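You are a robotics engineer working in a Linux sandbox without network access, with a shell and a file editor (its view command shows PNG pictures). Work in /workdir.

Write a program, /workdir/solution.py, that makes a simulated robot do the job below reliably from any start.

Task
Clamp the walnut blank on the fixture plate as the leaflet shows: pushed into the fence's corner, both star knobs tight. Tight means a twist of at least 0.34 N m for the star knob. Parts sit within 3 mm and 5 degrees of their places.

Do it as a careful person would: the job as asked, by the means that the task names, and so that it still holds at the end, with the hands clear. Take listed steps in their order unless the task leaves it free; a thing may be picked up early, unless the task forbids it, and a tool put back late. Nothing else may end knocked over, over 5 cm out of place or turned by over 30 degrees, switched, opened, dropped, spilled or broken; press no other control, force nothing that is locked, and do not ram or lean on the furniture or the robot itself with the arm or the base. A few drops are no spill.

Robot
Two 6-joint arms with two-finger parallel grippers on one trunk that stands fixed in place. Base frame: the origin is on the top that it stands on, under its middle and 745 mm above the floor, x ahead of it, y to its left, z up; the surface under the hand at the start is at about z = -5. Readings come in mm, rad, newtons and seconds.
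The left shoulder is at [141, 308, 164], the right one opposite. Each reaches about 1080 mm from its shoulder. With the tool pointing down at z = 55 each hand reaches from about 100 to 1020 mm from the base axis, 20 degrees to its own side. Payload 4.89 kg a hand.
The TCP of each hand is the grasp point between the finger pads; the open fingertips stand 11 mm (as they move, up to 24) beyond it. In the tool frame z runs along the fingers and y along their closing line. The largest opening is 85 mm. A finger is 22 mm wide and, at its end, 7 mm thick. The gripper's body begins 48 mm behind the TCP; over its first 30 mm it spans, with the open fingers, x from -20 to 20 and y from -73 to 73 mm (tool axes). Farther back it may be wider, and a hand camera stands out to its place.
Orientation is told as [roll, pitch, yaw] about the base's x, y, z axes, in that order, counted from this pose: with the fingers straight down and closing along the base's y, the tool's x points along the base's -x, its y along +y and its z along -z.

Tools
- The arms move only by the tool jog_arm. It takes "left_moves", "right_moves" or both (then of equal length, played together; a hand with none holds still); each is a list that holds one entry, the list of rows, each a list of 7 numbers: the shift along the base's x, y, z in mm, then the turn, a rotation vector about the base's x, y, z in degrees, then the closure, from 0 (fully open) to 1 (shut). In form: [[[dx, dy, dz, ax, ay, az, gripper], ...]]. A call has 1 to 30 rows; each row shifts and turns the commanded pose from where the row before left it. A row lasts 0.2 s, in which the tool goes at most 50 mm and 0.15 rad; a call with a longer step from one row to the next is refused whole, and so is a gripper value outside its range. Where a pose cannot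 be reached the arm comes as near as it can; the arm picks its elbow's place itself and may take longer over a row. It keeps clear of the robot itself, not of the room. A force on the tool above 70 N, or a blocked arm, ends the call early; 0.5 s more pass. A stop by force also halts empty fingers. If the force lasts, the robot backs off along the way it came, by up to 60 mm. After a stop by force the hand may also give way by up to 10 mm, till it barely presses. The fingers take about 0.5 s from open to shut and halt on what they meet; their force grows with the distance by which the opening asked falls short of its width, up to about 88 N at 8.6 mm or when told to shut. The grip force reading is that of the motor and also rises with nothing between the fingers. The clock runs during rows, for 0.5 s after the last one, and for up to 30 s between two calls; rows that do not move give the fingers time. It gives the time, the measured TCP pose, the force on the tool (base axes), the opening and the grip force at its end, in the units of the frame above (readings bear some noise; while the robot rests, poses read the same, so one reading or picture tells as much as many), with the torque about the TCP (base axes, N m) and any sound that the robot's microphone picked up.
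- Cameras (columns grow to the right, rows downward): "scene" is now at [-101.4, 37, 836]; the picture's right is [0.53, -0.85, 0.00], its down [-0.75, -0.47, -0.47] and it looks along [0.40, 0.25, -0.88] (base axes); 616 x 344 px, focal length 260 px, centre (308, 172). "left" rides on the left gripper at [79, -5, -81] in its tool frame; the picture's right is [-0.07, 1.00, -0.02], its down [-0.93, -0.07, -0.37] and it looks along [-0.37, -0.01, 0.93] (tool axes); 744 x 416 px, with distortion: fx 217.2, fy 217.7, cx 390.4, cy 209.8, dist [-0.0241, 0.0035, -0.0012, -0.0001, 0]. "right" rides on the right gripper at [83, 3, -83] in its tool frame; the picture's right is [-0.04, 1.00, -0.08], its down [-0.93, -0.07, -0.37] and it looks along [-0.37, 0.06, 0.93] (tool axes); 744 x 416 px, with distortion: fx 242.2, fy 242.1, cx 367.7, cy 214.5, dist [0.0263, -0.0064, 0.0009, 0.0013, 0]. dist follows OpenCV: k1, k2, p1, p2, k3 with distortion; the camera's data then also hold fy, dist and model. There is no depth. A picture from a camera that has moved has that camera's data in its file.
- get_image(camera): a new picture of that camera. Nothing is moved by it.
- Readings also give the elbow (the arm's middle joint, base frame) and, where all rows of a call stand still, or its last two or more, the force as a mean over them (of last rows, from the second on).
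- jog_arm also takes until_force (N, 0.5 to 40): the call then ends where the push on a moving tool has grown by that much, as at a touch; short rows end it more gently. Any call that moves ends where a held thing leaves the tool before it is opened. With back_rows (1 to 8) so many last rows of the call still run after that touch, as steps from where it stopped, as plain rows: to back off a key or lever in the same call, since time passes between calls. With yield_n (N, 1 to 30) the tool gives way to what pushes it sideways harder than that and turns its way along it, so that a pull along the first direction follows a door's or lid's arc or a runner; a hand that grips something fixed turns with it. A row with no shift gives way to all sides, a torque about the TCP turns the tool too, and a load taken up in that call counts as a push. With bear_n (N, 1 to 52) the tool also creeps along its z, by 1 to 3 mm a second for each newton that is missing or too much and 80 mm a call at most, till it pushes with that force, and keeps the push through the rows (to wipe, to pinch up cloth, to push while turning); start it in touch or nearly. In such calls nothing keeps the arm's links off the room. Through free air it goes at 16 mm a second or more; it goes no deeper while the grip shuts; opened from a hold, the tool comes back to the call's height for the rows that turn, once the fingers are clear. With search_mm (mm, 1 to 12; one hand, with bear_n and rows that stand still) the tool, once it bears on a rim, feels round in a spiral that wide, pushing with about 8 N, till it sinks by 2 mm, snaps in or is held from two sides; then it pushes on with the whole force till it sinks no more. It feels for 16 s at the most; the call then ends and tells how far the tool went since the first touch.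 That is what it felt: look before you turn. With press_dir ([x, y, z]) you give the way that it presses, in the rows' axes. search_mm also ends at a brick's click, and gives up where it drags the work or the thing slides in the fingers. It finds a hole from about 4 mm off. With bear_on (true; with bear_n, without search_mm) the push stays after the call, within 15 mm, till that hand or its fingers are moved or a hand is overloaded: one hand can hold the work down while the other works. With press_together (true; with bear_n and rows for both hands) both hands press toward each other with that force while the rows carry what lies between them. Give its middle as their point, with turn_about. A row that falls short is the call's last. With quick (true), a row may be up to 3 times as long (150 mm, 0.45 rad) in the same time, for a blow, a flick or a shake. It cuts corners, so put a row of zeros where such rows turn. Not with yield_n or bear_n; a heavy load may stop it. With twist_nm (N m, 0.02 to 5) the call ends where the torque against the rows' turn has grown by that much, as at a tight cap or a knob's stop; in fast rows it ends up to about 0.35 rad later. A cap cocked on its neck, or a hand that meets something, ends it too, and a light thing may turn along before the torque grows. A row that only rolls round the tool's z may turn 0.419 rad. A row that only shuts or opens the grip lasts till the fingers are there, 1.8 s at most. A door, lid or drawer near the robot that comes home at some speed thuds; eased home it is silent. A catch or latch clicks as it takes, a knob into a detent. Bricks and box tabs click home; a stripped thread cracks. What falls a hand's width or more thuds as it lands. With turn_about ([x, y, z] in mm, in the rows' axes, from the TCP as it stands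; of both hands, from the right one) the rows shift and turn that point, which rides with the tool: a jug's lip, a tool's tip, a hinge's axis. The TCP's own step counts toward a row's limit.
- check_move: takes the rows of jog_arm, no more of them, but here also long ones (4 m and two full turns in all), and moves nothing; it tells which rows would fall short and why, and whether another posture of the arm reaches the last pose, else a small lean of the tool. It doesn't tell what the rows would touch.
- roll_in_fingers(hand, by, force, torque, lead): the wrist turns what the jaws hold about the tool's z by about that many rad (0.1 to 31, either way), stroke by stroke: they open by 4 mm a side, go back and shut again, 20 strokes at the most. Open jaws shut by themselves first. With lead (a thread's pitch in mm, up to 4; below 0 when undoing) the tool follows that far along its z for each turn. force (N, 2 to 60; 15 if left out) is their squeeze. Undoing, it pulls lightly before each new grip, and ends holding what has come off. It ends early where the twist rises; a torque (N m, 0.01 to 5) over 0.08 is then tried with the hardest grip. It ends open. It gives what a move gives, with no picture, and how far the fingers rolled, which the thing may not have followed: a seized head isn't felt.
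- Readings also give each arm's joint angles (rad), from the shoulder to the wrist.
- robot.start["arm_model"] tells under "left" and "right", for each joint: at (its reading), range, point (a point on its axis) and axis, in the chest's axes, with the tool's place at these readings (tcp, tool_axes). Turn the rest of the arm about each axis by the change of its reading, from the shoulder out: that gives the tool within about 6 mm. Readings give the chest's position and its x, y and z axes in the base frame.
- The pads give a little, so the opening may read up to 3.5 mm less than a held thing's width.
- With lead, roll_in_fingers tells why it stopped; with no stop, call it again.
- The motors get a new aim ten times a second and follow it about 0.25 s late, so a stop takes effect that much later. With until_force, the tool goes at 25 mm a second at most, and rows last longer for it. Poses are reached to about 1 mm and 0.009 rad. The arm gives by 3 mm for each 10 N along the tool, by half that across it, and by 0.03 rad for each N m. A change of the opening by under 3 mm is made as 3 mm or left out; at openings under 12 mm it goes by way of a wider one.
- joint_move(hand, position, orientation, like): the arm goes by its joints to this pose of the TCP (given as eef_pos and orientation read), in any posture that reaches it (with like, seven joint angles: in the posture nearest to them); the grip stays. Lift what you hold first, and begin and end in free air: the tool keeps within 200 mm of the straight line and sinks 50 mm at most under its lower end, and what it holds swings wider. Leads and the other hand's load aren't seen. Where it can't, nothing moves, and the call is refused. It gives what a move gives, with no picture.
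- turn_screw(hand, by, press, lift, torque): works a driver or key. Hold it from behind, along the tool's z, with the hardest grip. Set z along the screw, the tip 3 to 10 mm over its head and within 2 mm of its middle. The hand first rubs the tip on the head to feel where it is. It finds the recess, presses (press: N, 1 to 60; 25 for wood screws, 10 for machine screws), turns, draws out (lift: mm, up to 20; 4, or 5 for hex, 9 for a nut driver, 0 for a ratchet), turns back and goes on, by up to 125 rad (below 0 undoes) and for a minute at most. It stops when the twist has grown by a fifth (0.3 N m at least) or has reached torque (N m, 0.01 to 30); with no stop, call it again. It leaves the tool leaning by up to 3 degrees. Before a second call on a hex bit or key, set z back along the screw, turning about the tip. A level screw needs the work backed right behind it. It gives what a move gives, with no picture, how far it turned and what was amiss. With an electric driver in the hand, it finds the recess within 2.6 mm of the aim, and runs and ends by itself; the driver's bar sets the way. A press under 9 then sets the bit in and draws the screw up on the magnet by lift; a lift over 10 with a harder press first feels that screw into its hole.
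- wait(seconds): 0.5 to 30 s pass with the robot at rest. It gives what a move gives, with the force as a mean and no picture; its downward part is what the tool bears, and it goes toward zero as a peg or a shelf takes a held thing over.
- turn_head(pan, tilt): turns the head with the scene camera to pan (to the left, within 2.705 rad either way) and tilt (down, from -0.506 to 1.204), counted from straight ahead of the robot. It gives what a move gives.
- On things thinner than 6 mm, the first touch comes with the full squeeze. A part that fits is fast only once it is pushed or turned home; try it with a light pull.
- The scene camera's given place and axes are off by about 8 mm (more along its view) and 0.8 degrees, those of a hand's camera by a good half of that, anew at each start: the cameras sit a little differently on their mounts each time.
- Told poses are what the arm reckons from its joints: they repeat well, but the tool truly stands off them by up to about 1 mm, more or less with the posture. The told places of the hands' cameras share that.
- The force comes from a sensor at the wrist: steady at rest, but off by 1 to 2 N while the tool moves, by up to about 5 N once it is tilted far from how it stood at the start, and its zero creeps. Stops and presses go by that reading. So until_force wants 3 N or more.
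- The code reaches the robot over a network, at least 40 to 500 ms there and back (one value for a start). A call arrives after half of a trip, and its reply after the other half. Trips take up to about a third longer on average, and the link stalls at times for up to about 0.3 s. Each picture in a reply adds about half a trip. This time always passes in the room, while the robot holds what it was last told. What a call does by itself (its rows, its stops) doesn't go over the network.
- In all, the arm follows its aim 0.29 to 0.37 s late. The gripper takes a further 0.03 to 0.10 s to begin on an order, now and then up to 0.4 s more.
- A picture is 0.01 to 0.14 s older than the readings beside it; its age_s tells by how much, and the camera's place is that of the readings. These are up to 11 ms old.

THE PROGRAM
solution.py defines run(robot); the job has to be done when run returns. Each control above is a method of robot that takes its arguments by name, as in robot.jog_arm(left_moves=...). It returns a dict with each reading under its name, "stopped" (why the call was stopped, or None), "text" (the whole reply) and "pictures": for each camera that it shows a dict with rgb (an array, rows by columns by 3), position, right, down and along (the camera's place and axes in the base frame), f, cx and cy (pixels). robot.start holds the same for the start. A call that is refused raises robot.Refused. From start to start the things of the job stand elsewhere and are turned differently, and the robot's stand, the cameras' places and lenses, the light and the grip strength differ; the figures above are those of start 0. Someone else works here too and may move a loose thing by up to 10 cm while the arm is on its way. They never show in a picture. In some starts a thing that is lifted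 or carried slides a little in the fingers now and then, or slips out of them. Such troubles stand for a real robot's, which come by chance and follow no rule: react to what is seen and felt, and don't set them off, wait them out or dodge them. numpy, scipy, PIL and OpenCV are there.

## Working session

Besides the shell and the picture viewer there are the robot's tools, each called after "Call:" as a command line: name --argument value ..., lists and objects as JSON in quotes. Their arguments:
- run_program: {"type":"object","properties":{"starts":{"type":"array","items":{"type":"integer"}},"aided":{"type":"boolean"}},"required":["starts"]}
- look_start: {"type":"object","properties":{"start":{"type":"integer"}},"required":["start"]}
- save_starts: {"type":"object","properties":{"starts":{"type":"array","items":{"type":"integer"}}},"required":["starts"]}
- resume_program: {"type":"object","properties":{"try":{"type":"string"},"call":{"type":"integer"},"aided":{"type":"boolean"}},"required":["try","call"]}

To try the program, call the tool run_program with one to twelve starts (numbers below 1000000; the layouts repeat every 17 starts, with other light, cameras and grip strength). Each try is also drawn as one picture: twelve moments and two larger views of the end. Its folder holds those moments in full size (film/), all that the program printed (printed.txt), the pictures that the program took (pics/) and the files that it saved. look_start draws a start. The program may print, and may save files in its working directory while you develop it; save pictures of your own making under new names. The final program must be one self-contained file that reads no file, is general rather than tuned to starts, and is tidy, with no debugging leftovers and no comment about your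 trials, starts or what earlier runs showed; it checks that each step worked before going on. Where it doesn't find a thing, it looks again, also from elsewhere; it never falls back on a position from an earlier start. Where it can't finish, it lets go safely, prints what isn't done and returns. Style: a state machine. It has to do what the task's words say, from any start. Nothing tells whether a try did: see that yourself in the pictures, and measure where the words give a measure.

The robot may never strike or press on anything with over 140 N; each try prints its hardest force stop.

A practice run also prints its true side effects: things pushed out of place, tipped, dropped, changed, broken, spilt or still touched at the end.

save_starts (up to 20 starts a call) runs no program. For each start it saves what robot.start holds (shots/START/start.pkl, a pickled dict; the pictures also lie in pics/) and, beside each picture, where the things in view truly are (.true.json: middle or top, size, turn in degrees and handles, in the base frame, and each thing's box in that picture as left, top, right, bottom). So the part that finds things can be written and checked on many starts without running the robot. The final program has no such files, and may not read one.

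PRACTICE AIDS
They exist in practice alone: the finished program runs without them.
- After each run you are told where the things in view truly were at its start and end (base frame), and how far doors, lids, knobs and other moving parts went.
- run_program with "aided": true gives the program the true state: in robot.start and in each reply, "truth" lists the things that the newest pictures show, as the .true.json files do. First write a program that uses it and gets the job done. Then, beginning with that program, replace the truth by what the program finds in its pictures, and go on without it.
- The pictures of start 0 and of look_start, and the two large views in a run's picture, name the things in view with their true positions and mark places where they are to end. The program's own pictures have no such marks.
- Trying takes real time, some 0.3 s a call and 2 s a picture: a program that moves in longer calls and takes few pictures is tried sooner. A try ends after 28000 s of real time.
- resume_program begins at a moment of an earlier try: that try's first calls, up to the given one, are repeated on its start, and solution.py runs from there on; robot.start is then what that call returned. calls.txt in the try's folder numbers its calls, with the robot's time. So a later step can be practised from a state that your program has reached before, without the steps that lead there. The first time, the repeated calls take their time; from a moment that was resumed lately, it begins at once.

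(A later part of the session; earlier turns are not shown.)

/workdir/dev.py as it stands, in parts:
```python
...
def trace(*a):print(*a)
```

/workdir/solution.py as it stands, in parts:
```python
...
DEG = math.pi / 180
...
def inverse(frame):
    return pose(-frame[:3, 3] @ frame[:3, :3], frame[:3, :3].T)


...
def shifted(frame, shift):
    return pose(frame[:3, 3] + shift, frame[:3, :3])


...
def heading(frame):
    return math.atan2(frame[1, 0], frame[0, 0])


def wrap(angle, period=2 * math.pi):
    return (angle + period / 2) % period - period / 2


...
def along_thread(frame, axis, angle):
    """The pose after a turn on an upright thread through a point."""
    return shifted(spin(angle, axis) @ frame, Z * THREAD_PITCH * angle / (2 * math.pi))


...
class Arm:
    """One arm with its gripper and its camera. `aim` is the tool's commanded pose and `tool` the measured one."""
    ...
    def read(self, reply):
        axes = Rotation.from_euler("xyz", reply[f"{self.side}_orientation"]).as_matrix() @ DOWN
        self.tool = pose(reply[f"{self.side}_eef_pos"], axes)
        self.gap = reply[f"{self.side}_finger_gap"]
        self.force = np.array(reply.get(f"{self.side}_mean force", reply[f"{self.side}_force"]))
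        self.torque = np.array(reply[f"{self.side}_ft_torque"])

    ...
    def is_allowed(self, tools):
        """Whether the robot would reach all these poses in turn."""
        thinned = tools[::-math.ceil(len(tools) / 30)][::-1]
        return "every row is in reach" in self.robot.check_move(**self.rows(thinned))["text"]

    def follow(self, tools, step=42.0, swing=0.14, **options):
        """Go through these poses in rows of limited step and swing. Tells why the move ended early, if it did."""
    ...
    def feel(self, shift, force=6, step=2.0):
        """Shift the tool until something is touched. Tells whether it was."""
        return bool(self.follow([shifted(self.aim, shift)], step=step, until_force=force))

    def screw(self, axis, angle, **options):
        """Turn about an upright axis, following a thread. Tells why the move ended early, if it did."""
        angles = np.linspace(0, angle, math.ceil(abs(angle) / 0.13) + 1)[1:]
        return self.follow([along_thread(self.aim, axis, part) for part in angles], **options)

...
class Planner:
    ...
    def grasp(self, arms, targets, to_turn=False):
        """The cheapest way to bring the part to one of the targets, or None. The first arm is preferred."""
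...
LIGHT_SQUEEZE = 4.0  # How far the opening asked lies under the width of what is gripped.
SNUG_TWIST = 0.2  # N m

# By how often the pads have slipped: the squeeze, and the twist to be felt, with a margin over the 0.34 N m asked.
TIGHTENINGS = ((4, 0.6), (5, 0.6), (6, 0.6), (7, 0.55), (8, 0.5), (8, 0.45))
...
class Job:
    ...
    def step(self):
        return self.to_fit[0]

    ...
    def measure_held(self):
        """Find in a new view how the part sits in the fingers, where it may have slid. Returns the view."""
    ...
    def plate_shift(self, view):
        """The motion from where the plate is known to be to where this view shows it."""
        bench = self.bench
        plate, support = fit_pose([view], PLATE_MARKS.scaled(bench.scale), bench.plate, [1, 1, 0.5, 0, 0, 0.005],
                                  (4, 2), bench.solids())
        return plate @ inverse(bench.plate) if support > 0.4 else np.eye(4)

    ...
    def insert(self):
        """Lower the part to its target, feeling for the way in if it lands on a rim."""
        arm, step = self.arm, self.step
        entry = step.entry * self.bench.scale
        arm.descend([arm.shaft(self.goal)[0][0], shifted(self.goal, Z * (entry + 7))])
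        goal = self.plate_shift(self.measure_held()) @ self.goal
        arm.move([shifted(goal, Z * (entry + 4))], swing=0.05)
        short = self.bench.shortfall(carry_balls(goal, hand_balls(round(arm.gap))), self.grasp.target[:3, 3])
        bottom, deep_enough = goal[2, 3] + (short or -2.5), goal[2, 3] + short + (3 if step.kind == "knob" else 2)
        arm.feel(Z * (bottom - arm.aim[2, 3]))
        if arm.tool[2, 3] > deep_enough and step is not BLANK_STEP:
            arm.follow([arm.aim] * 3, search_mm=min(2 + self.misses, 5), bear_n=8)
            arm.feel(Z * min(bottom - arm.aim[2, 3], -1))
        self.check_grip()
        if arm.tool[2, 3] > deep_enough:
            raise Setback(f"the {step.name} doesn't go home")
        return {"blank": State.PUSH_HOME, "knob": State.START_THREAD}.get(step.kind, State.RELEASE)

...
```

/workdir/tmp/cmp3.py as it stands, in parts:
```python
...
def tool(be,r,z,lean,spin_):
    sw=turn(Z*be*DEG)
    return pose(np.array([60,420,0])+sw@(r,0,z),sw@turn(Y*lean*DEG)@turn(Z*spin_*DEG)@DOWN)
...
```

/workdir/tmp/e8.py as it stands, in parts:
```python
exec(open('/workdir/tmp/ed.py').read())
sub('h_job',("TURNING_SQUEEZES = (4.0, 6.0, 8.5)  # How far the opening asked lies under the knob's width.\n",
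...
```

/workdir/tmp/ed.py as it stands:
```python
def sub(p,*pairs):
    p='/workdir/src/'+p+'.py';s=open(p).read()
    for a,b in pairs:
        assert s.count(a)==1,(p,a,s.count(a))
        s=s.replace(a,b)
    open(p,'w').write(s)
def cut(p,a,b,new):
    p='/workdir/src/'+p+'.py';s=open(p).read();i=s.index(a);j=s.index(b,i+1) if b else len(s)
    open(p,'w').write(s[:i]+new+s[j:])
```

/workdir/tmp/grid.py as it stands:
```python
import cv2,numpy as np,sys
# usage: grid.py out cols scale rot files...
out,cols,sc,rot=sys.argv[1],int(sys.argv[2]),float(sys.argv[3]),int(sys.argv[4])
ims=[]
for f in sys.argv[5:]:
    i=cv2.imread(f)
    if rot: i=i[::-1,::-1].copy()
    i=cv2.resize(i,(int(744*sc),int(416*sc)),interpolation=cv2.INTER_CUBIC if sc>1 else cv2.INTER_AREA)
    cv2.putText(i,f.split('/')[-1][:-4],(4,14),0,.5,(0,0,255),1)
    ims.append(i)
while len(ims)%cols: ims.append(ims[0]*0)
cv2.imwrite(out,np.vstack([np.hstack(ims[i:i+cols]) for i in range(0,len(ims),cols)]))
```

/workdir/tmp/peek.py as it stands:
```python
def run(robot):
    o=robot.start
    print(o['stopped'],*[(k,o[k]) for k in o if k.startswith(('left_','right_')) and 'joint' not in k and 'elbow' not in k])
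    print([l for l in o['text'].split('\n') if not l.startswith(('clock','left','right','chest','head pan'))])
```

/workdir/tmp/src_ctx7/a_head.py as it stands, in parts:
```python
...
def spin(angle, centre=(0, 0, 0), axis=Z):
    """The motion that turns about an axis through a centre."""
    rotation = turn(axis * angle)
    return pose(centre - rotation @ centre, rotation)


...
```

View /workdir/tmp/a.png

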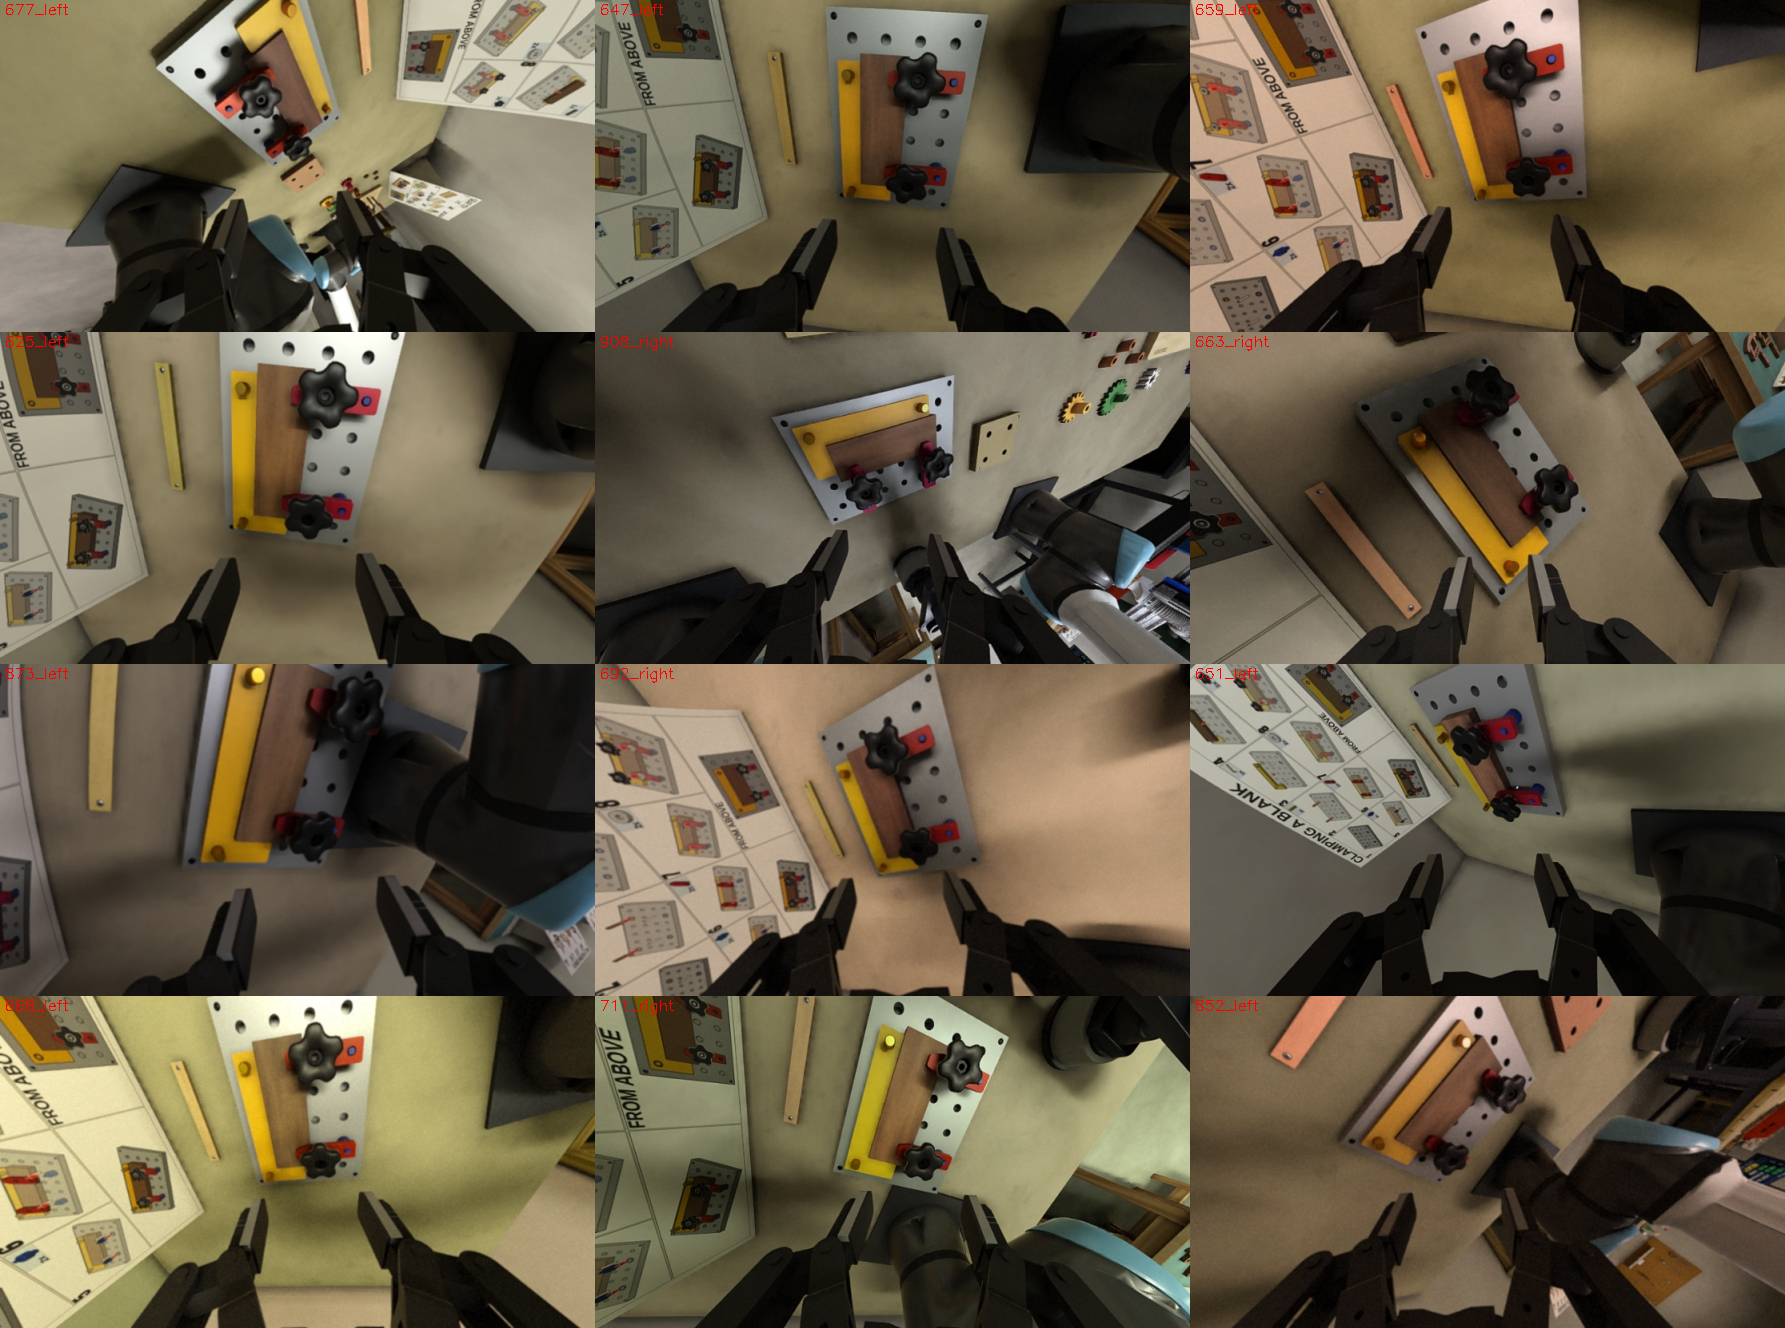

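```bash
cd /workdir && sed "s/('left_','right_')/'left_'/" tmp/peek.py > solution.py
```

```text
(no output)
```

Call:
resume_program --try "038_start5116" --call 566

```text
start 5116: the program ran to its end; ended at 1049 s after 0 calls; force stops 0; side effects: pallet knob0 is still touched; picture: runs/039_start5116/film.png
truly, at the start (base frame, mm): corner fence middle [387.0, 644.0, 0.0], turned -113.0 degrees; walnut blank middle [227.0, 643.0, 3.0], turned -142.0 degrees; locating pin middle [392.0, 123.0, 14.0], turned -71.0 degrees; clamp arm middle [465.0, 43.0, -1.0], turned -21.0 degrees; thick washer middle [487.0, 373.0, 5.0], turned 169.0 degrees; heel post middle [331.0, 178.0, 15.0], turned 180.0 degrees; clamp arm middle [357.0, 62.0, -1.0], turned -101.0 degrees; thick washer middle [472.0, 294.0, 5.0], turned 169.0 degrees; star knob middle [431.0, 182.0, 6.0], turned -81.0 degrees; star knob middle [263.0, 29.0, 6.0], turned 75.0 degrees; fixture leaflet middle [623.0, 324.0, 129.0], turned -101.0 degrees; red gear middle [342.0, -34.0, 10.0], turned -157.0 degrees
truly, at the end (base frame, mm): corner fence middle [367.0, 374.0, 18.0], turned -101.0 degrees; walnut blank middle [345.0, 361.0, 21.0], turned -101.0 degrees; locating pin middle [372.0, 298.0, 18.0], turned -56.0 degrees; heel post middle [262.0, 319.0, 21.0], turned 30.0 degrees; clamp arm middle [290.0, 314.0, 34.0], turned -101.0 degrees; thick washer middle [320.0, 421.0, 41.0], turned 78.0 degrees; heel post middle [284.0, 428.0, 21.0], turned 154.0 degrees; clamp arm middle [311.0, 423.0, 34.0], turned -101.0 degrees; thick washer middle [299.0, 311.0, 41.0], turned 80.0 degrees; star knob middle [300.0, 311.0, 63.0], turned -11.0 degrees; fixture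 leaflet middle [623.0, 324.0, 129.0], turned -101.0 degrees; green gear middle [200.0, -220.0, 11.0], turned -101.0 degrees; yellow gear middle [242.0, -87.0, 10.0], turned -100.0 degrees; tall spacer middle [266.0, -165.0, 5.0], turned 177.0 degrees; tall spacer middle [278.0, -211.0, 5.0], turned 169.0 degrees; white gear middle [96.0, -305.0, 4.0], turned 160.0 degrees
None ('left_eef_pos', [299.1, 309.5, 79.9]) ('left_orientation', [0.0, -0.003, 1.695]) ('left_force', [0.5, 1.6, 1.4]) ('left_ft_torque', [0.02, 0.07, 0.01]) ('left_finger_gap', 48.3) ('left_gripper_force', 46.1)
[]
```

Call:
resume_program --try "038_start5116" --call 569

```text
start 5116: the program ran to its end; ended at 1058 s after 0 calls; force stops 0; side effects: pallet knob0 is still touched; picture: runs/040_start5116/film.png
truly, at the start (base frame, mm): corner fence middle [387.0, 644.0, 0.0], turned -113.0 degrees; walnut blank middle [227.0, 643.0, 3.0], turned -142.0 degrees; locating pin middle [392.0, 123.0, 14.0], turned -71.0 degrees; clamp arm middle [465.0, 43.0, -1.0], turned -21.0 degrees; thick washer middle [487.0, 373.0, 5.0], turned 169.0 degrees; heel post middle [331.0, 178.0, 15.0], turned 180.0 degrees; clamp arm middle [357.0, 62.0, -1.0], turned -101.0 degrees; thick washer middle [472.0, 294.0, 5.0], turned 169.0 degrees; star knob middle [431.0, 182.0, 6.0], turned -81.0 degrees; star knob middle [263.0, 29.0, 6.0], turned 75.0 degrees; fixture leaflet middle [623.0, 324.0, 129.0], turned -101.0 degrees; red gear middle [342.0, -34.0, 10.0], turned -157.0 degrees
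truly, at the end (base frame, mm): corner fence middle [367.0, 374.0, 18.0], turned -101.0 degrees; walnut blank middle [345.0, 361.0, 21.0], turned -101.0 degrees; locating pin middle [372.0, 298.0, 18.0], turned -56.0 degrees; heel post middle [262.0, 319.0, 21.0], turned 30.0 degrees; clamp arm middle [290.0, 314.0, 34.0], turned -101.0 degrees; thick washer middle [320.0, 421.0, 41.0], turned 78.0 degrees; heel post middle [284.0, 428.0, 21.0], turned 154.0 degrees; clamp arm middle [311.0, 423.0, 34.0], turned -101.0 degrees; thick washer middle [299.0, 311.0, 41.0], turned 80.0 degrees; star knob middle [299.0, 313.0, 63.0], turned 97.0 degrees; star knob middle [320.0, 422.0, 55.0], turned 83.0 degrees; fixture leaflet middle [623.0, 324.0, 129.0], turned -101.0 degrees; green gear middle [200.0, -220.0, 11.0], turned -101.0 degrees; yellow gear middle [242.0, -87.0, 10.0], turned -100.0 degrees; tall spacer middle [266.0, -165.0, 5.0], turned 177.0 degrees; tall spacer middle [278.0, -211.0, 5.0], turned 169.0 degrees
None ('left_eef_pos', [300.6, 312.4, 79.7]) ('left_orientation', [0.002, 0.004, -2.702]) ('left_force', [-4.0, -1.9, 7.3]) ('left_ft_torque', [0.05, 0.0, 0.01]) ('left_finger_gap', 48.3) ('left_gripper_force', 46.2)
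[]
```

Call:
resume_program --try "038_start5116" --call 652

```text
start 5116: the program ran to its end; ended at 1206 s after 0 calls; force stops 0; side effects: the hand isn't clear of pallet arm0; picture: runs/041_start5116/film.png
truly, at the start (base frame, mm): corner fence middle [387.0, 644.0, 0.0], turned -113.0 degrees; walnut blank middle [227.0, 643.0, 3.0], turned -142.0 degrees; locating pin middle [392.0, 123.0, 14.0], turned -71.0 degrees; clamp arm middle [465.0, 43.0, -1.0], turned -21.0 degrees; thick washer middle [487.0, 373.0, 5.0], turned 169.0 degrees; heel post middle [331.0, 178.0, 15.0], turned 180.0 degrees; clamp arm middle [357.0, 62.0, -1.0], turned -101.0 degrees; thick washer middle [472.0, 294.0, 5.0], turned 169.0 degrees; star knob middle [431.0, 182.0, 6.0], turned -81.0 degrees; star knob middle [263.0, 29.0, 6.0], turned 75.0 degrees; fixture leaflet middle [623.0, 324.0, 129.0], turned -101.0 degrees; red gear middle [342.0, -34.0, 10.0], turned -157.0 degrees
truly, at the end (base frame, mm): corner fence middle [367.0, 374.0, 18.0], turned -101.0 degrees; walnut blank middle [345.0, 361.0, 21.0], turned -101.0 degrees; locating pin middle [372.0, 298.0, 18.0], turned -56.0 degrees; heel post middle [262.0, 319.0, 21.0], turned 30.0 degrees; clamp arm middle [290.0, 314.0, 34.0], turned -101.0 degrees; thick washer middle [320.0, 421.0, 41.0], turned 78.0 degrees; heel post middle [284.0, 428.0, 21.0], turned 154.0 degrees; clamp arm middle [311.0, 423.0, 34.0], turned -101.0 degrees; thick washer middle [299.0, 311.0, 41.0], turned 80.0 degrees; star knob middle [393.0, 113.0, 6.0], turned -108.0 degrees; star knob middle [320.0, 422.0, 55.0], turned 83.0 degrees; fixture leaflet middle [623.0, 324.0, 129.0], turned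 -101.0 degrees; green gear middle [200.0, -220.0, 11.0], turned -101.0 degrees; yellow gear middle [242.0, -87.0, 10.0], turned -100.0 degrees; tall spacer middle [266.0, -165.0, 5.0], turned 177.0 degrees; tall spacer middle [278.0, -211.0, 5.0], turned 169.0 degrees
None ('left_eef_pos', [299.2, 308.5, 78.3]) ('left_orientation', [-0.002, -0.007, 1.695]) ('left_force', [-0.2, -0.2, 0.7]) ('left_ft_torque', [0.04, 0.03, 0.0]) ('left_finger_gap', 43.5) ('left_gripper_force', 0.3)
[]
```

```bash
cd /workdir && ./final; cmp solution.py tmp/final_v4.py; P=runs/038_start5116/pics; python3 tmp/grid.py tmp/a.png 2 1 0 $P/562_left.png $P/617_left.png $P/650_left.png $P/706_left.png
```

```text
2227 lines
```

View /workdir/tmp/a.png

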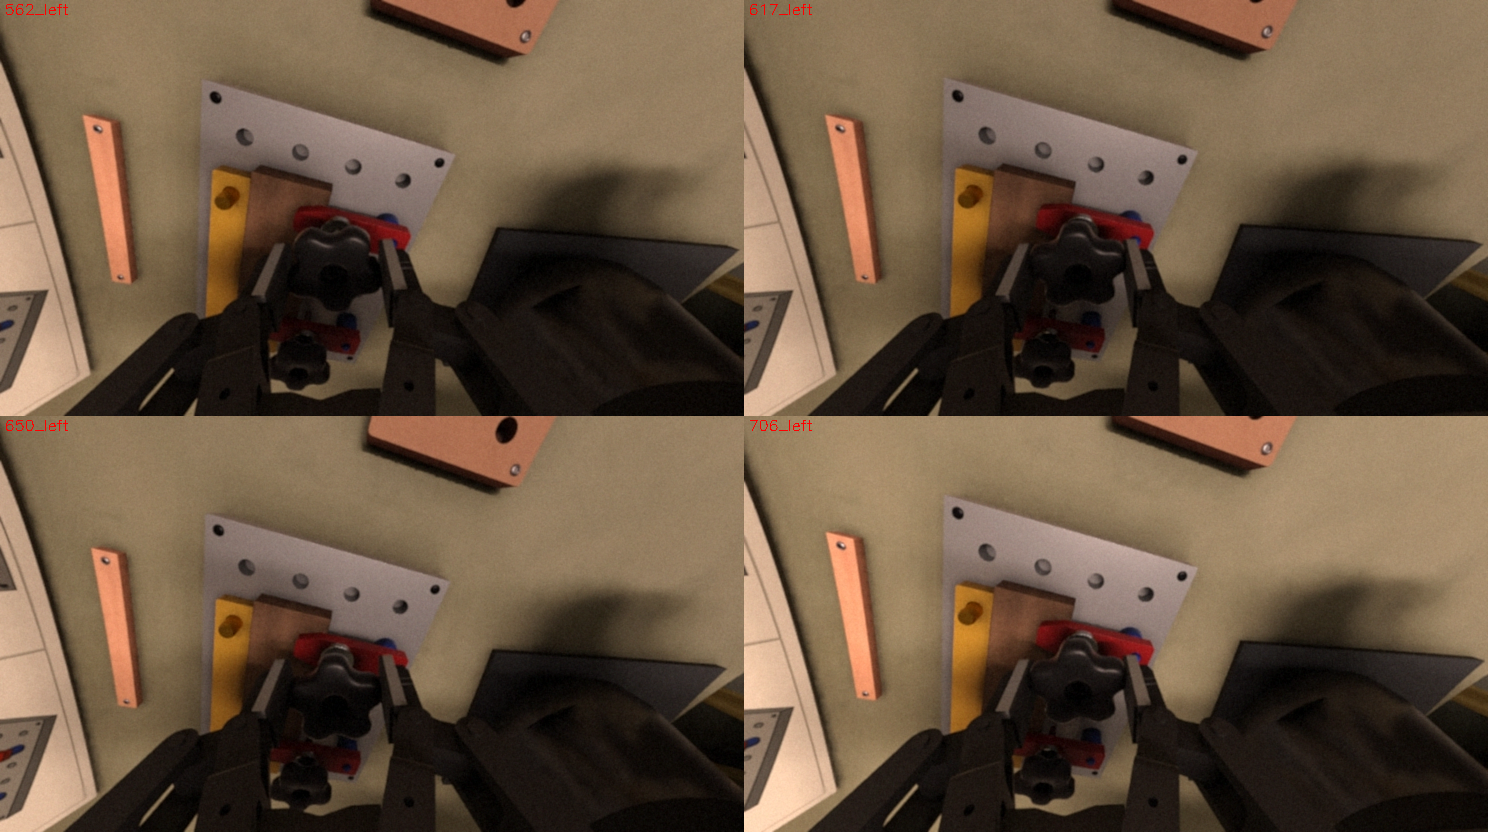

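```bash
cd /workdir && cat > tmp/catch.py <<'E'


def run(robot):
    arm = Arm.__new__(Arm)
    arm.robot, arm.side = robot, "left"
    arm.read(robot.start); arm.aim = arm.tool; arm.opening = 43.8
    home, axis0 = arm.tool, np.array([298.8, 311.5, 0])
    arm.follow([shifted(home, 7 * Z)], step=3)
    for dx, dy in ((0, 0), (0, 0), (-0.8, 0), (0, -0.8), (1.5, 0), (0, 1.5), (-1, -1)):
        row = []
        for method in ("old", "touch", "press", "search"):
            off = np.array([dx, dy, 0.0]); axis = axis0 + off
            arm.follow([shifted(home, off + 8.5 * Z)], step=3)
            arm.feel(Z * (-8.5 if method == "old" else -12.5))
            if method == "search":
                arm.follow([arm.aim] * 3, search_mm=2, bear_n=8)
            else:
                arm.follow([shifted(arm.aim, (-3.5 if method == "press" else -1.5) * Z)])
            z0, f0 = arm.tool[2, 3], arm.force[2]
            before = arm.tool
            why = arm.screw(axis, -252 * DEG, twist_nm=0.2)
            turned = wrap(heading(arm.tool @ inverse(before)) + 126 * DEG) - 126 * DEG
            start, f1 = arm.tool, arm.force[2]
            caught = arm.feel(10 * Z, force=4, step=0.7) or arm.tool[2, 3] < start[2, 3] + 2
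            row.append("%s %s z%.1f>%.1f f%.0f>%.0f%s" % (method, "YES" if caught else "no", z0, start[2, 3], f0, f1, " stop" if why else ""))
            arm.screw(axis, -turned)
            if caught:
                for _ in range(4):
                    if not arm.feel(8 * Z, force=4, step=0.7): break
                    arm.screw(axis, 30 * DEG)
                else:
                    print(dx, dy, row, "stuck"); return
        print(dx, dy, " | ".join(row))
E
cat tmp/final_v4.py tmp/catch.py > solution.py
```

```text
(no output)
```

Call:
resume_program --try "038_start5116" --call 566

```text
start 5116: the program ran to its end; ended at 1840 s after 217 calls; force stops 0; side effects: the hand isn't clear of pallet blank; picture: runs/042_start5116/film.png
truly, at the start (base frame, mm): corner fence middle [387.0, 644.0, 0.0], turned -113.0 degrees; walnut blank middle [227.0, 643.0, 3.0], turned -142.0 degrees; locating pin middle [392.0, 123.0, 14.0], turned -71.0 degrees; clamp arm middle [465.0, 43.0, -1.0], turned -21.0 degrees; thick washer middle [487.0, 373.0, 5.0], turned 169.0 degrees; heel post middle [331.0, 178.0, 15.0], turned 180.0 degrees; clamp arm middle [357.0, 62.0, -1.0], turned -101.0 degrees; thick washer middle [472.0, 294.0, 5.0], turned 169.0 degrees; star knob middle [431.0, 182.0, 6.0], turned -81.0 degrees; star knob middle [263.0, 29.0, 6.0], turned 75.0 degrees; fixture leaflet middle [623.0, 324.0, 129.0], turned -101.0 degrees; red gear middle [342.0, -34.0, 10.0], turned -157.0 degrees
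truly, at the end (base frame, mm): corner fence middle [367.0, 374.0, 18.0], turned -101.0 degrees; walnut blank middle [345.0, 361.0, 21.0], turned -101.0 degrees; locating pin middle [372.0, 298.0, 18.0], turned -56.0 degrees; heel post middle [263.0, 319.0, 21.0], turned 35.0 degrees; clamp arm middle [290.0, 313.0, 34.0], turned -102.0 degrees; thick washer middle [320.0, 421.0, 41.0], turned 78.0 degrees; heel post middle [284.0, 428.0, 21.0], turned 154.0 degrees; clamp arm middle [311.0, 423.0, 34.0], turned -101.0 degrees; thick washer middle [299.0, 311.0, 41.0], turned 55.0 degrees; star knob middle [448.0, 323.0, 10.0], turned -21.0 degrees; star knob middle [320.0, 422.0, 55.0], turned 83.0 degrees; green gear middle [200.0, -220.0, 11.0], turned -101.0 degrees; fixture leaflet middle [623.0, 324.0, 129.0], turned -101.0 degrees; yellow gear middle [242.0, -87.0, 10.0], turned -100.0 degrees; tall spacer middle [266.0, -165.0, 5.0], turned 177.0 degrees; tall spacer middle [278.0, -211.0, 5.0], turned 169.0 degrees
0 0 old no z80.2>79.9 f4>3 | touch no z80.1>79.9 f3>4 | press no z79.8>79.8 f9>10 | search no z79.9>79.9 f8>8
0 0 old no z80.0>79.9 f3>3 | touch no z79.8>80.1 f4>3 | press no z80.1>79.8 f10>8 | search no z79.9>79.9 f8>9
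-0.8 0 old no z79.8>80.1 f4>4 | touch no z79.9>80.1 f4>3 | press no z80.1>80.0 f9>8 | search no z71.6>71.7 f8>8
0 -0.8 old no z76.7>76.0 f2>0 | touch no z72.9>72.4 f0>0 | press no z71.7>70.7 f3>0 stop | search no z61.0>58.3 f8>1 stop
1.5 0 old no z77.9>77.8 f1>1 | touch no z74.2>74.4 f1>1 | press no z72.7>72.9 f1>0 | search no z60.7>58.8 f8>1 stop
0 1.5 old no z77.7>77.6 f1>0 | touch no z74.7>73.9 f1>0 | press no z72.2>72.5 f1>0 | search no z61.1>58.4 f8>0 stop
-1 -1 old no z77.9>77.8 f1>-0 | touch no z75.0>74.8 f1>0 | press no z73.2>72.8 f0>0 | search no z60.8>60.3 f8>7
```

```bash
cd /workdir && ./final; cmp solution.py tmp/final_v4.py
```

```text
2227 lines
```

```bash
cd /workdir && cat > tmp/catch2.py <<'E'


def run(robot):
    arm = Arm.__new__(Arm)
    arm.robot, arm.side = robot, "left"
    arm.read(robot.start); arm.aim = arm.tool; arm.opening = 43.8
    axis = np.array([298.8, 311.5, 0])
    def truth():
        r = robot.get_image(camera="left")
        return [t for t in r.get("truth", []) if "knob" in str(t.get("name", t))][:2]
    print(str(truth())[:900])
    arm.follow([shifted(arm.aim, -1.5 * Z)])
    for k in range(1, 15):
        if not arm.is_allowed([along_thread(arm.aim, axis, -a * DEG) for a in (12, 24, 36)]):
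            print("no room"); break
        why = arm.screw(axis, -36 * DEG, twist_nm=0.2)
        print(36 * k, round(arm.tool[2, 3], 1), arm.force, why)
    start = arm.tool
    print("caught", arm.feel(10 * Z, force=4, step=0.7), arm.tool[2, 3] - start[2, 3])
E
cat tmp/final_v4.py tmp/catch2.py > solution.py
```

```text
(no output)
```

Call:
resume_program --try "038_start5116" --call 566 --aided true

```text
start 5116: the program ran to its end; ended at 1067 s after 18 calls; force stops 0; side effects: pallet knob0 is still touched; picture: runs/043_start5116/film.png
truly, at the start (base frame, mm): corner fence middle [387.0, 644.0, 0.0], turned -113.0 degrees; walnut blank middle [227.0, 643.0, 3.0], turned -142.0 degrees; locating pin middle [392.0, 123.0, 14.0], turned -71.0 degrees; clamp arm middle [465.0, 43.0, -1.0], turned -21.0 degrees; thick washer middle [487.0, 373.0, 5.0], turned 169.0 degrees; heel post middle [331.0, 178.0, 15.0], turned 180.0 degrees; clamp arm middle [357.0, 62.0, -1.0], turned -101.0 degrees; thick washer middle [472.0, 294.0, 5.0], turned 169.0 degrees; star knob middle [431.0, 182.0, 6.0], turned -81.0 degrees; star knob middle [263.0, 29.0, 6.0], turned 75.0 degrees; fixture leaflet middle [623.0, 324.0, 129.0], turned -101.0 degrees; red gear middle [342.0, -34.0, 10.0], turned -157.0 degrees
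truly, at the end (base frame, mm): corner fence middle [367.0, 374.0, 18.0], turned -101.0 degrees; walnut blank middle [345.0, 361.0, 21.0], turned -101.0 degrees; locating pin middle [372.0, 298.0, 18.0], turned -56.0 degrees; heel post middle [262.0, 319.0, 21.0], turned 30.0 degrees; clamp arm middle [290.0, 314.0, 34.0], turned -101.0 degrees; thick washer middle [320.0, 421.0, 41.0], turned 78.0 degrees; heel post middle [284.0, 428.0, 21.0], turned 154.0 degrees; clamp arm middle [311.0, 423.0, 34.0], turned -101.0 degrees; thick washer middle [299.0, 311.0, 41.0], turned 80.0 degrees; star knob middle [299.0, 313.0, 72.0], turned 97.0 degrees; star knob middle [320.0, 422.0, 55.0], turned 83.0 degrees; fixture leaflet middle [623.0, 324.0, 129.0], turned -101.0 degrees; green gear middle [200.0, -220.0, 11.0], turned -101.0 degrees; yellow gear middle [242.0, -87.0, 10.0], turned -100.0 degrees; tall spacer middle [266.0, -165.0, 5.0], turned 177.0 degrees; tall spacer middle [278.0, -211.0, 5.0], turned 169.0 degrees
[{'name': 'star knob', 'centre': [300.0, 311.0, 63.0], 'size': [47.0, 48.0, 23.0], 'yaw': -11.0, 'tilt': 5, 'foot_top_z': [49.0, 77.0], 'handles': [[299.0, 310.0, 69.0]]}, {'name': 'star knob', 'centre': [320.0, 422.0, 55.0], 'size': [47.0, 48.0, 23.0], 'yaw': 83.0, 'tilt': 0, 'foot_top_z': [43.0, 67.0], 'handles': [[320.0, 421.0, 61.0]]}]
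36 79.9 [0.5 3.5 5.3] None
72 79.8 [-0.6  0.9  6.5] None
108 79.7 [-1.1  0.5  6.7] None
144 79.8 [-1.1  0.1  7.2] None
180 79.7 [-0.9 -0.1  6.3] None
216 79.7 [-0.7 -0.3  6. ] None
252 79.7 [-1.4  0.7  6.6] None
no room
caught False 8.799999999999997
```

```bash
cd /workdir && ./final; cmp solution.py tmp/final_v4.py
```

```text
2227 lines
```

```bash
cd /workdir; python3 - <<'E'
import pickle,glob,re
for run in sorted(glob.glob('runs/02[4-8]_*')):
    try: log=pickle.load(open(run+'/tap.pkl','rb'))
    except: continue
    tr=open(run+'/trace.txt').read(); out=[]
    for m in re.finditer(r'\[(\d+)\] pull (\w+)',tr):
        c=int(m[1]); ims=[i for i in range(max(0,c-22),c) if log[i][0]=='get_image'][-2:]
        tl=[max([(t['centre'][2],t.get('tilt')) for t in log[i][2].get('truth',[]) if t['name']=='star knob'],default=(0,None))[1] for i in ims]
        out.append('%s%s'%(m[2][0],tl))
    print(run[5:],*out)
E
cat > tmp/catch3.py <<'E'


def run(robot):
    arm = Arm.__new__(Arm)
    arm.robot, arm.side = robot, "left"
    arm.read(robot.start); arm.aim = arm.tool; arm.opening = 43.8
    axis = np.array([298.8, 311.5, 51])
    def truth():
        r = robot.get_image(camera="left")
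        return [(t["centre"], t["yaw"], t["tilt"]) for t in r.get("truth", []) if "knob" in t["name"] and t["centre"][1] < 380]
    home = arm.tool
    arm.follow([shifted(home, 4 * Z)])
    leaned = spin(5 * DEG, axis, home[:3, 1]) @ home
    arm.follow([shifted(leaned, 4 * Z)]); print(truth())
    if truth()[0][2] > 4:
        leaned = spin(-5 * DEG, axis, home[:3, 1]) @ home
        arm.follow([shifted(leaned, 4 * Z)]); print("minus", truth())
    print(arm.feel(-7 * Z), arm.tool[2, 3], truth())
    arm.follow([shifted(arm.aim, -1.5 * Z)])
    print(arm.screw(axis, -252 * DEG, twist_nm=0.2), arm.force, truth())
    start = arm.tool
    print("caught", arm.feel(10 * Z, force=4, step=0.7), arm.tool[2, 3] - start[2, 3])
E
cat tmp/final_v4.py tmp/catch3.py > solution.py; grep -n "def spin" -A4 src/a_head.py; grep -n "def along_thread" -A4 src/*.py
```

```text
024_start34 T[1, 1] T[1, 1]
024_start38 T[0, 1] T[1, 1]
024_start42 T[None, None]
024_start46
025_start38 F[1, 1] T[6, 2] F[1, 1] F[7, 7] F[7, 7] F[1, 1] F[4, 4] T[3, 4]
025_start42
025_start49 T[None, None]
026_start34 T[0, 0] T[3, 3]
026_start38 T[0, 0] T[0, 0]
026_start42 T[None, None] T[0, 0]
026_start49 T[None, None] T[0, 0]
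028_start1702 T[0, 0] T[1, 0]
028_start1712 T[0, 0] T[0, 1]
028_start1716 T[0, 0] T[0, 0]
82:def spin(angle, centre=(0, 0, 0), axis=Z):
83-    """The motion that turns about an axis through a centre."""
84-    rotation = turn(axis * angle)
85-    return pose(centre - rotation @ centre, rotation)
86-
src/b_shapes.py:124:def along_thread(frame, axis, angle):
src/b_shapes.py-125-    """The pose after a turn on an upright thread through a point."""
src/b_shapes.py-126-    return shifted(spin(angle, axis) @ frame, Z * THREAD_PITCH * angle / (2 * math.pi))
src/b_shapes.py-127-
src/b_shapes.py-128-
```

Call:
resume_program --try "038_start5116" --call 566 --aided true

```text
start 5116: the program ran to its end; ended at 1064 s after 11 calls; force stops 0; side effects: pallet knob0 is still touched; picture: runs/044_start5116/film.png
truly, at the start (base frame, mm): corner fence middle [387.0, 644.0, 0.0], turned -113.0 degrees; walnut blank middle [227.0, 643.0, 3.0], turned -142.0 degrees; locating pin middle [392.0, 123.0, 14.0], turned -71.0 degrees; clamp arm middle [465.0, 43.0, -1.0], turned -21.0 degrees; thick washer middle [487.0, 373.0, 5.0], turned 169.0 degrees; heel post middle [331.0, 178.0, 15.0], turned 180.0 degrees; clamp arm middle [357.0, 62.0, -1.0], turned -101.0 degrees; thick washer middle [472.0, 294.0, 5.0], turned 169.0 degrees; star knob middle [431.0, 182.0, 6.0], turned -81.0 degrees; star knob middle [263.0, 29.0, 6.0], turned 75.0 degrees; fixture leaflet middle [623.0, 324.0, 129.0], turned -101.0 degrees; red gear middle [342.0, -34.0, 10.0], turned -157.0 degrees
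truly, at the end (base frame, mm): corner fence middle [367.0, 374.0, 18.0], turned -101.0 degrees; walnut blank middle [345.0, 361.0, 21.0], turned -101.0 degrees; locating pin middle [372.0, 298.0, 18.0], turned -56.0 degrees; heel post middle [262.0, 319.0, 21.0], turned 30.0 degrees; clamp arm middle [290.0, 314.0, 34.0], turned -101.0 degrees; heel post middle [284.0, 428.0, 21.0], turned 154.0 degrees; clamp arm middle [311.0, 423.0, 34.0], turned -101.0 degrees; thick washer middle [299.0, 311.0, 41.0], turned 80.0 degrees; star knob middle [299.0, 313.0, 60.0], turned 97.0 degrees; star knob middle [320.0, 422.0, 55.0], turned 83.0 degrees; fixture leaflet middle [623.0, 324.0, 129.0], turned -101.0 degrees; green gear middle [200.0, -220.0, 11.0], turned -101.0 degrees; yellow gear middle [242.0, -87.0, 10.0], turned -100.0 degrees; tall spacer middle [266.0, -165.0, 5.0], turned 177.0 degrees; tall spacer middle [278.0, -211.0, 5.0], turned 169.0 degrees; white gear middle [96.0, -305.0, 4.0], turned 160.0 degrees
[([300.0, 311.0, 67.0], -11.0, 0)]
True 78.4 [([300.0, 311.0, 61.0], -11.0, 0)]
None [ 6.5 -1.  -1.9] [([299.0, 313.0, 60.0], 97.0, 0)]
caught True 0.0
```

```bash
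cd /workdir && ./final; cmp solution.py tmp/final_v4.py
```

```text
2227 lines
```

```bash
cd /workdir && python3 - <<'E'
exec(open('/workdir/tmp/ed.py').read())
sub('h_job',
('''SNUG_TWIST = 0.2  # N m
''','''SNUG_TWIST = 0.2  # N m
KNOB_LEANS = (0, 5 * DEG, -5 * DEG)  # Taken in turn, as a knob that sits cocked in the fingers doesn't catch.
'''),
('''        goal = self.plate_shift(self.measure_held()) @ self.goal
''','''        goal = self.plate_shift(self.measure_held()) @ self.goal
        beyond, tolerance, pace = 2.5, 2, 2
        if step.kind == "knob":
            lean = KNOB_LEANS[(self.misses - 1) % len(KNOB_LEANS)]
            goal = spin(lean, self.grasp.target[:3, 3], goal[:3, 1]) @ goal
            beyond, tolerance, pace = 6, 3, 1
'''),
('''goal[2, 3] + (short or -2.5), goal[2, 3] + short + (3 if step.kind == "knob" else 2)''','''goal[2, 3] + (short or -beyond), goal[2, 3] + short + tolerance'''),
('''        arm.feel(Z * (bottom - arm.aim[2, 3]))
''','''        arm.feel(Z * (bottom - arm.aim[2, 3]), step=pace)
'''))
E
(timeout 500 ./py tmp/sim.py 0 2 9 15 2>&1 | tail -6 | cut -c1-200); ./final; python3 tmp/lint.py; cp solution.py tmp/final_v5.py; diff tmp/final_v4.py solution.py; rm -rf tmp/src_ctx7b; cp -r src tmp/src_ctx7b
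```

```text
2.0 12s
9.0 29s l*2 r*2
15.0 16s !l !l !l
2233 lines
[]
undefined set()
[]
1701a1702
> KNOB_LEANS = (0, 5 * DEG, -5 * DEG)  # Taken in turn, as a knob that sits cocked in the fingers doesn't catch.
1980a1982,1986
>         beyond, tolerance, pace = 2.5, 2, 2
>         if step.kind == "knob":
>             lean = KNOB_LEANS[(self.misses - 1) % len(KNOB_LEANS)]
>             goal = spin(lean, self.grasp.target[:3, 3], goal[:3, 1]) @ goal
>             beyond, tolerance, pace = 6, 3, 1
1983,1984c1989,1990
<         bottom, deep_enough = goal[2, 3] + (short or -2.5), goal[2, 3] + short + (3 if step.kind == "knob" else 2)
<         arm.feel(Z * (bottom - arm.aim[2, 3]))
---
>         bottom, deep_enough = goal[2, 3] + (short or -beyond), goal[2, 3] + short + tolerance
>         arm.feel(Z * (bottom - arm.aim[2, 3]), step=pace)
```

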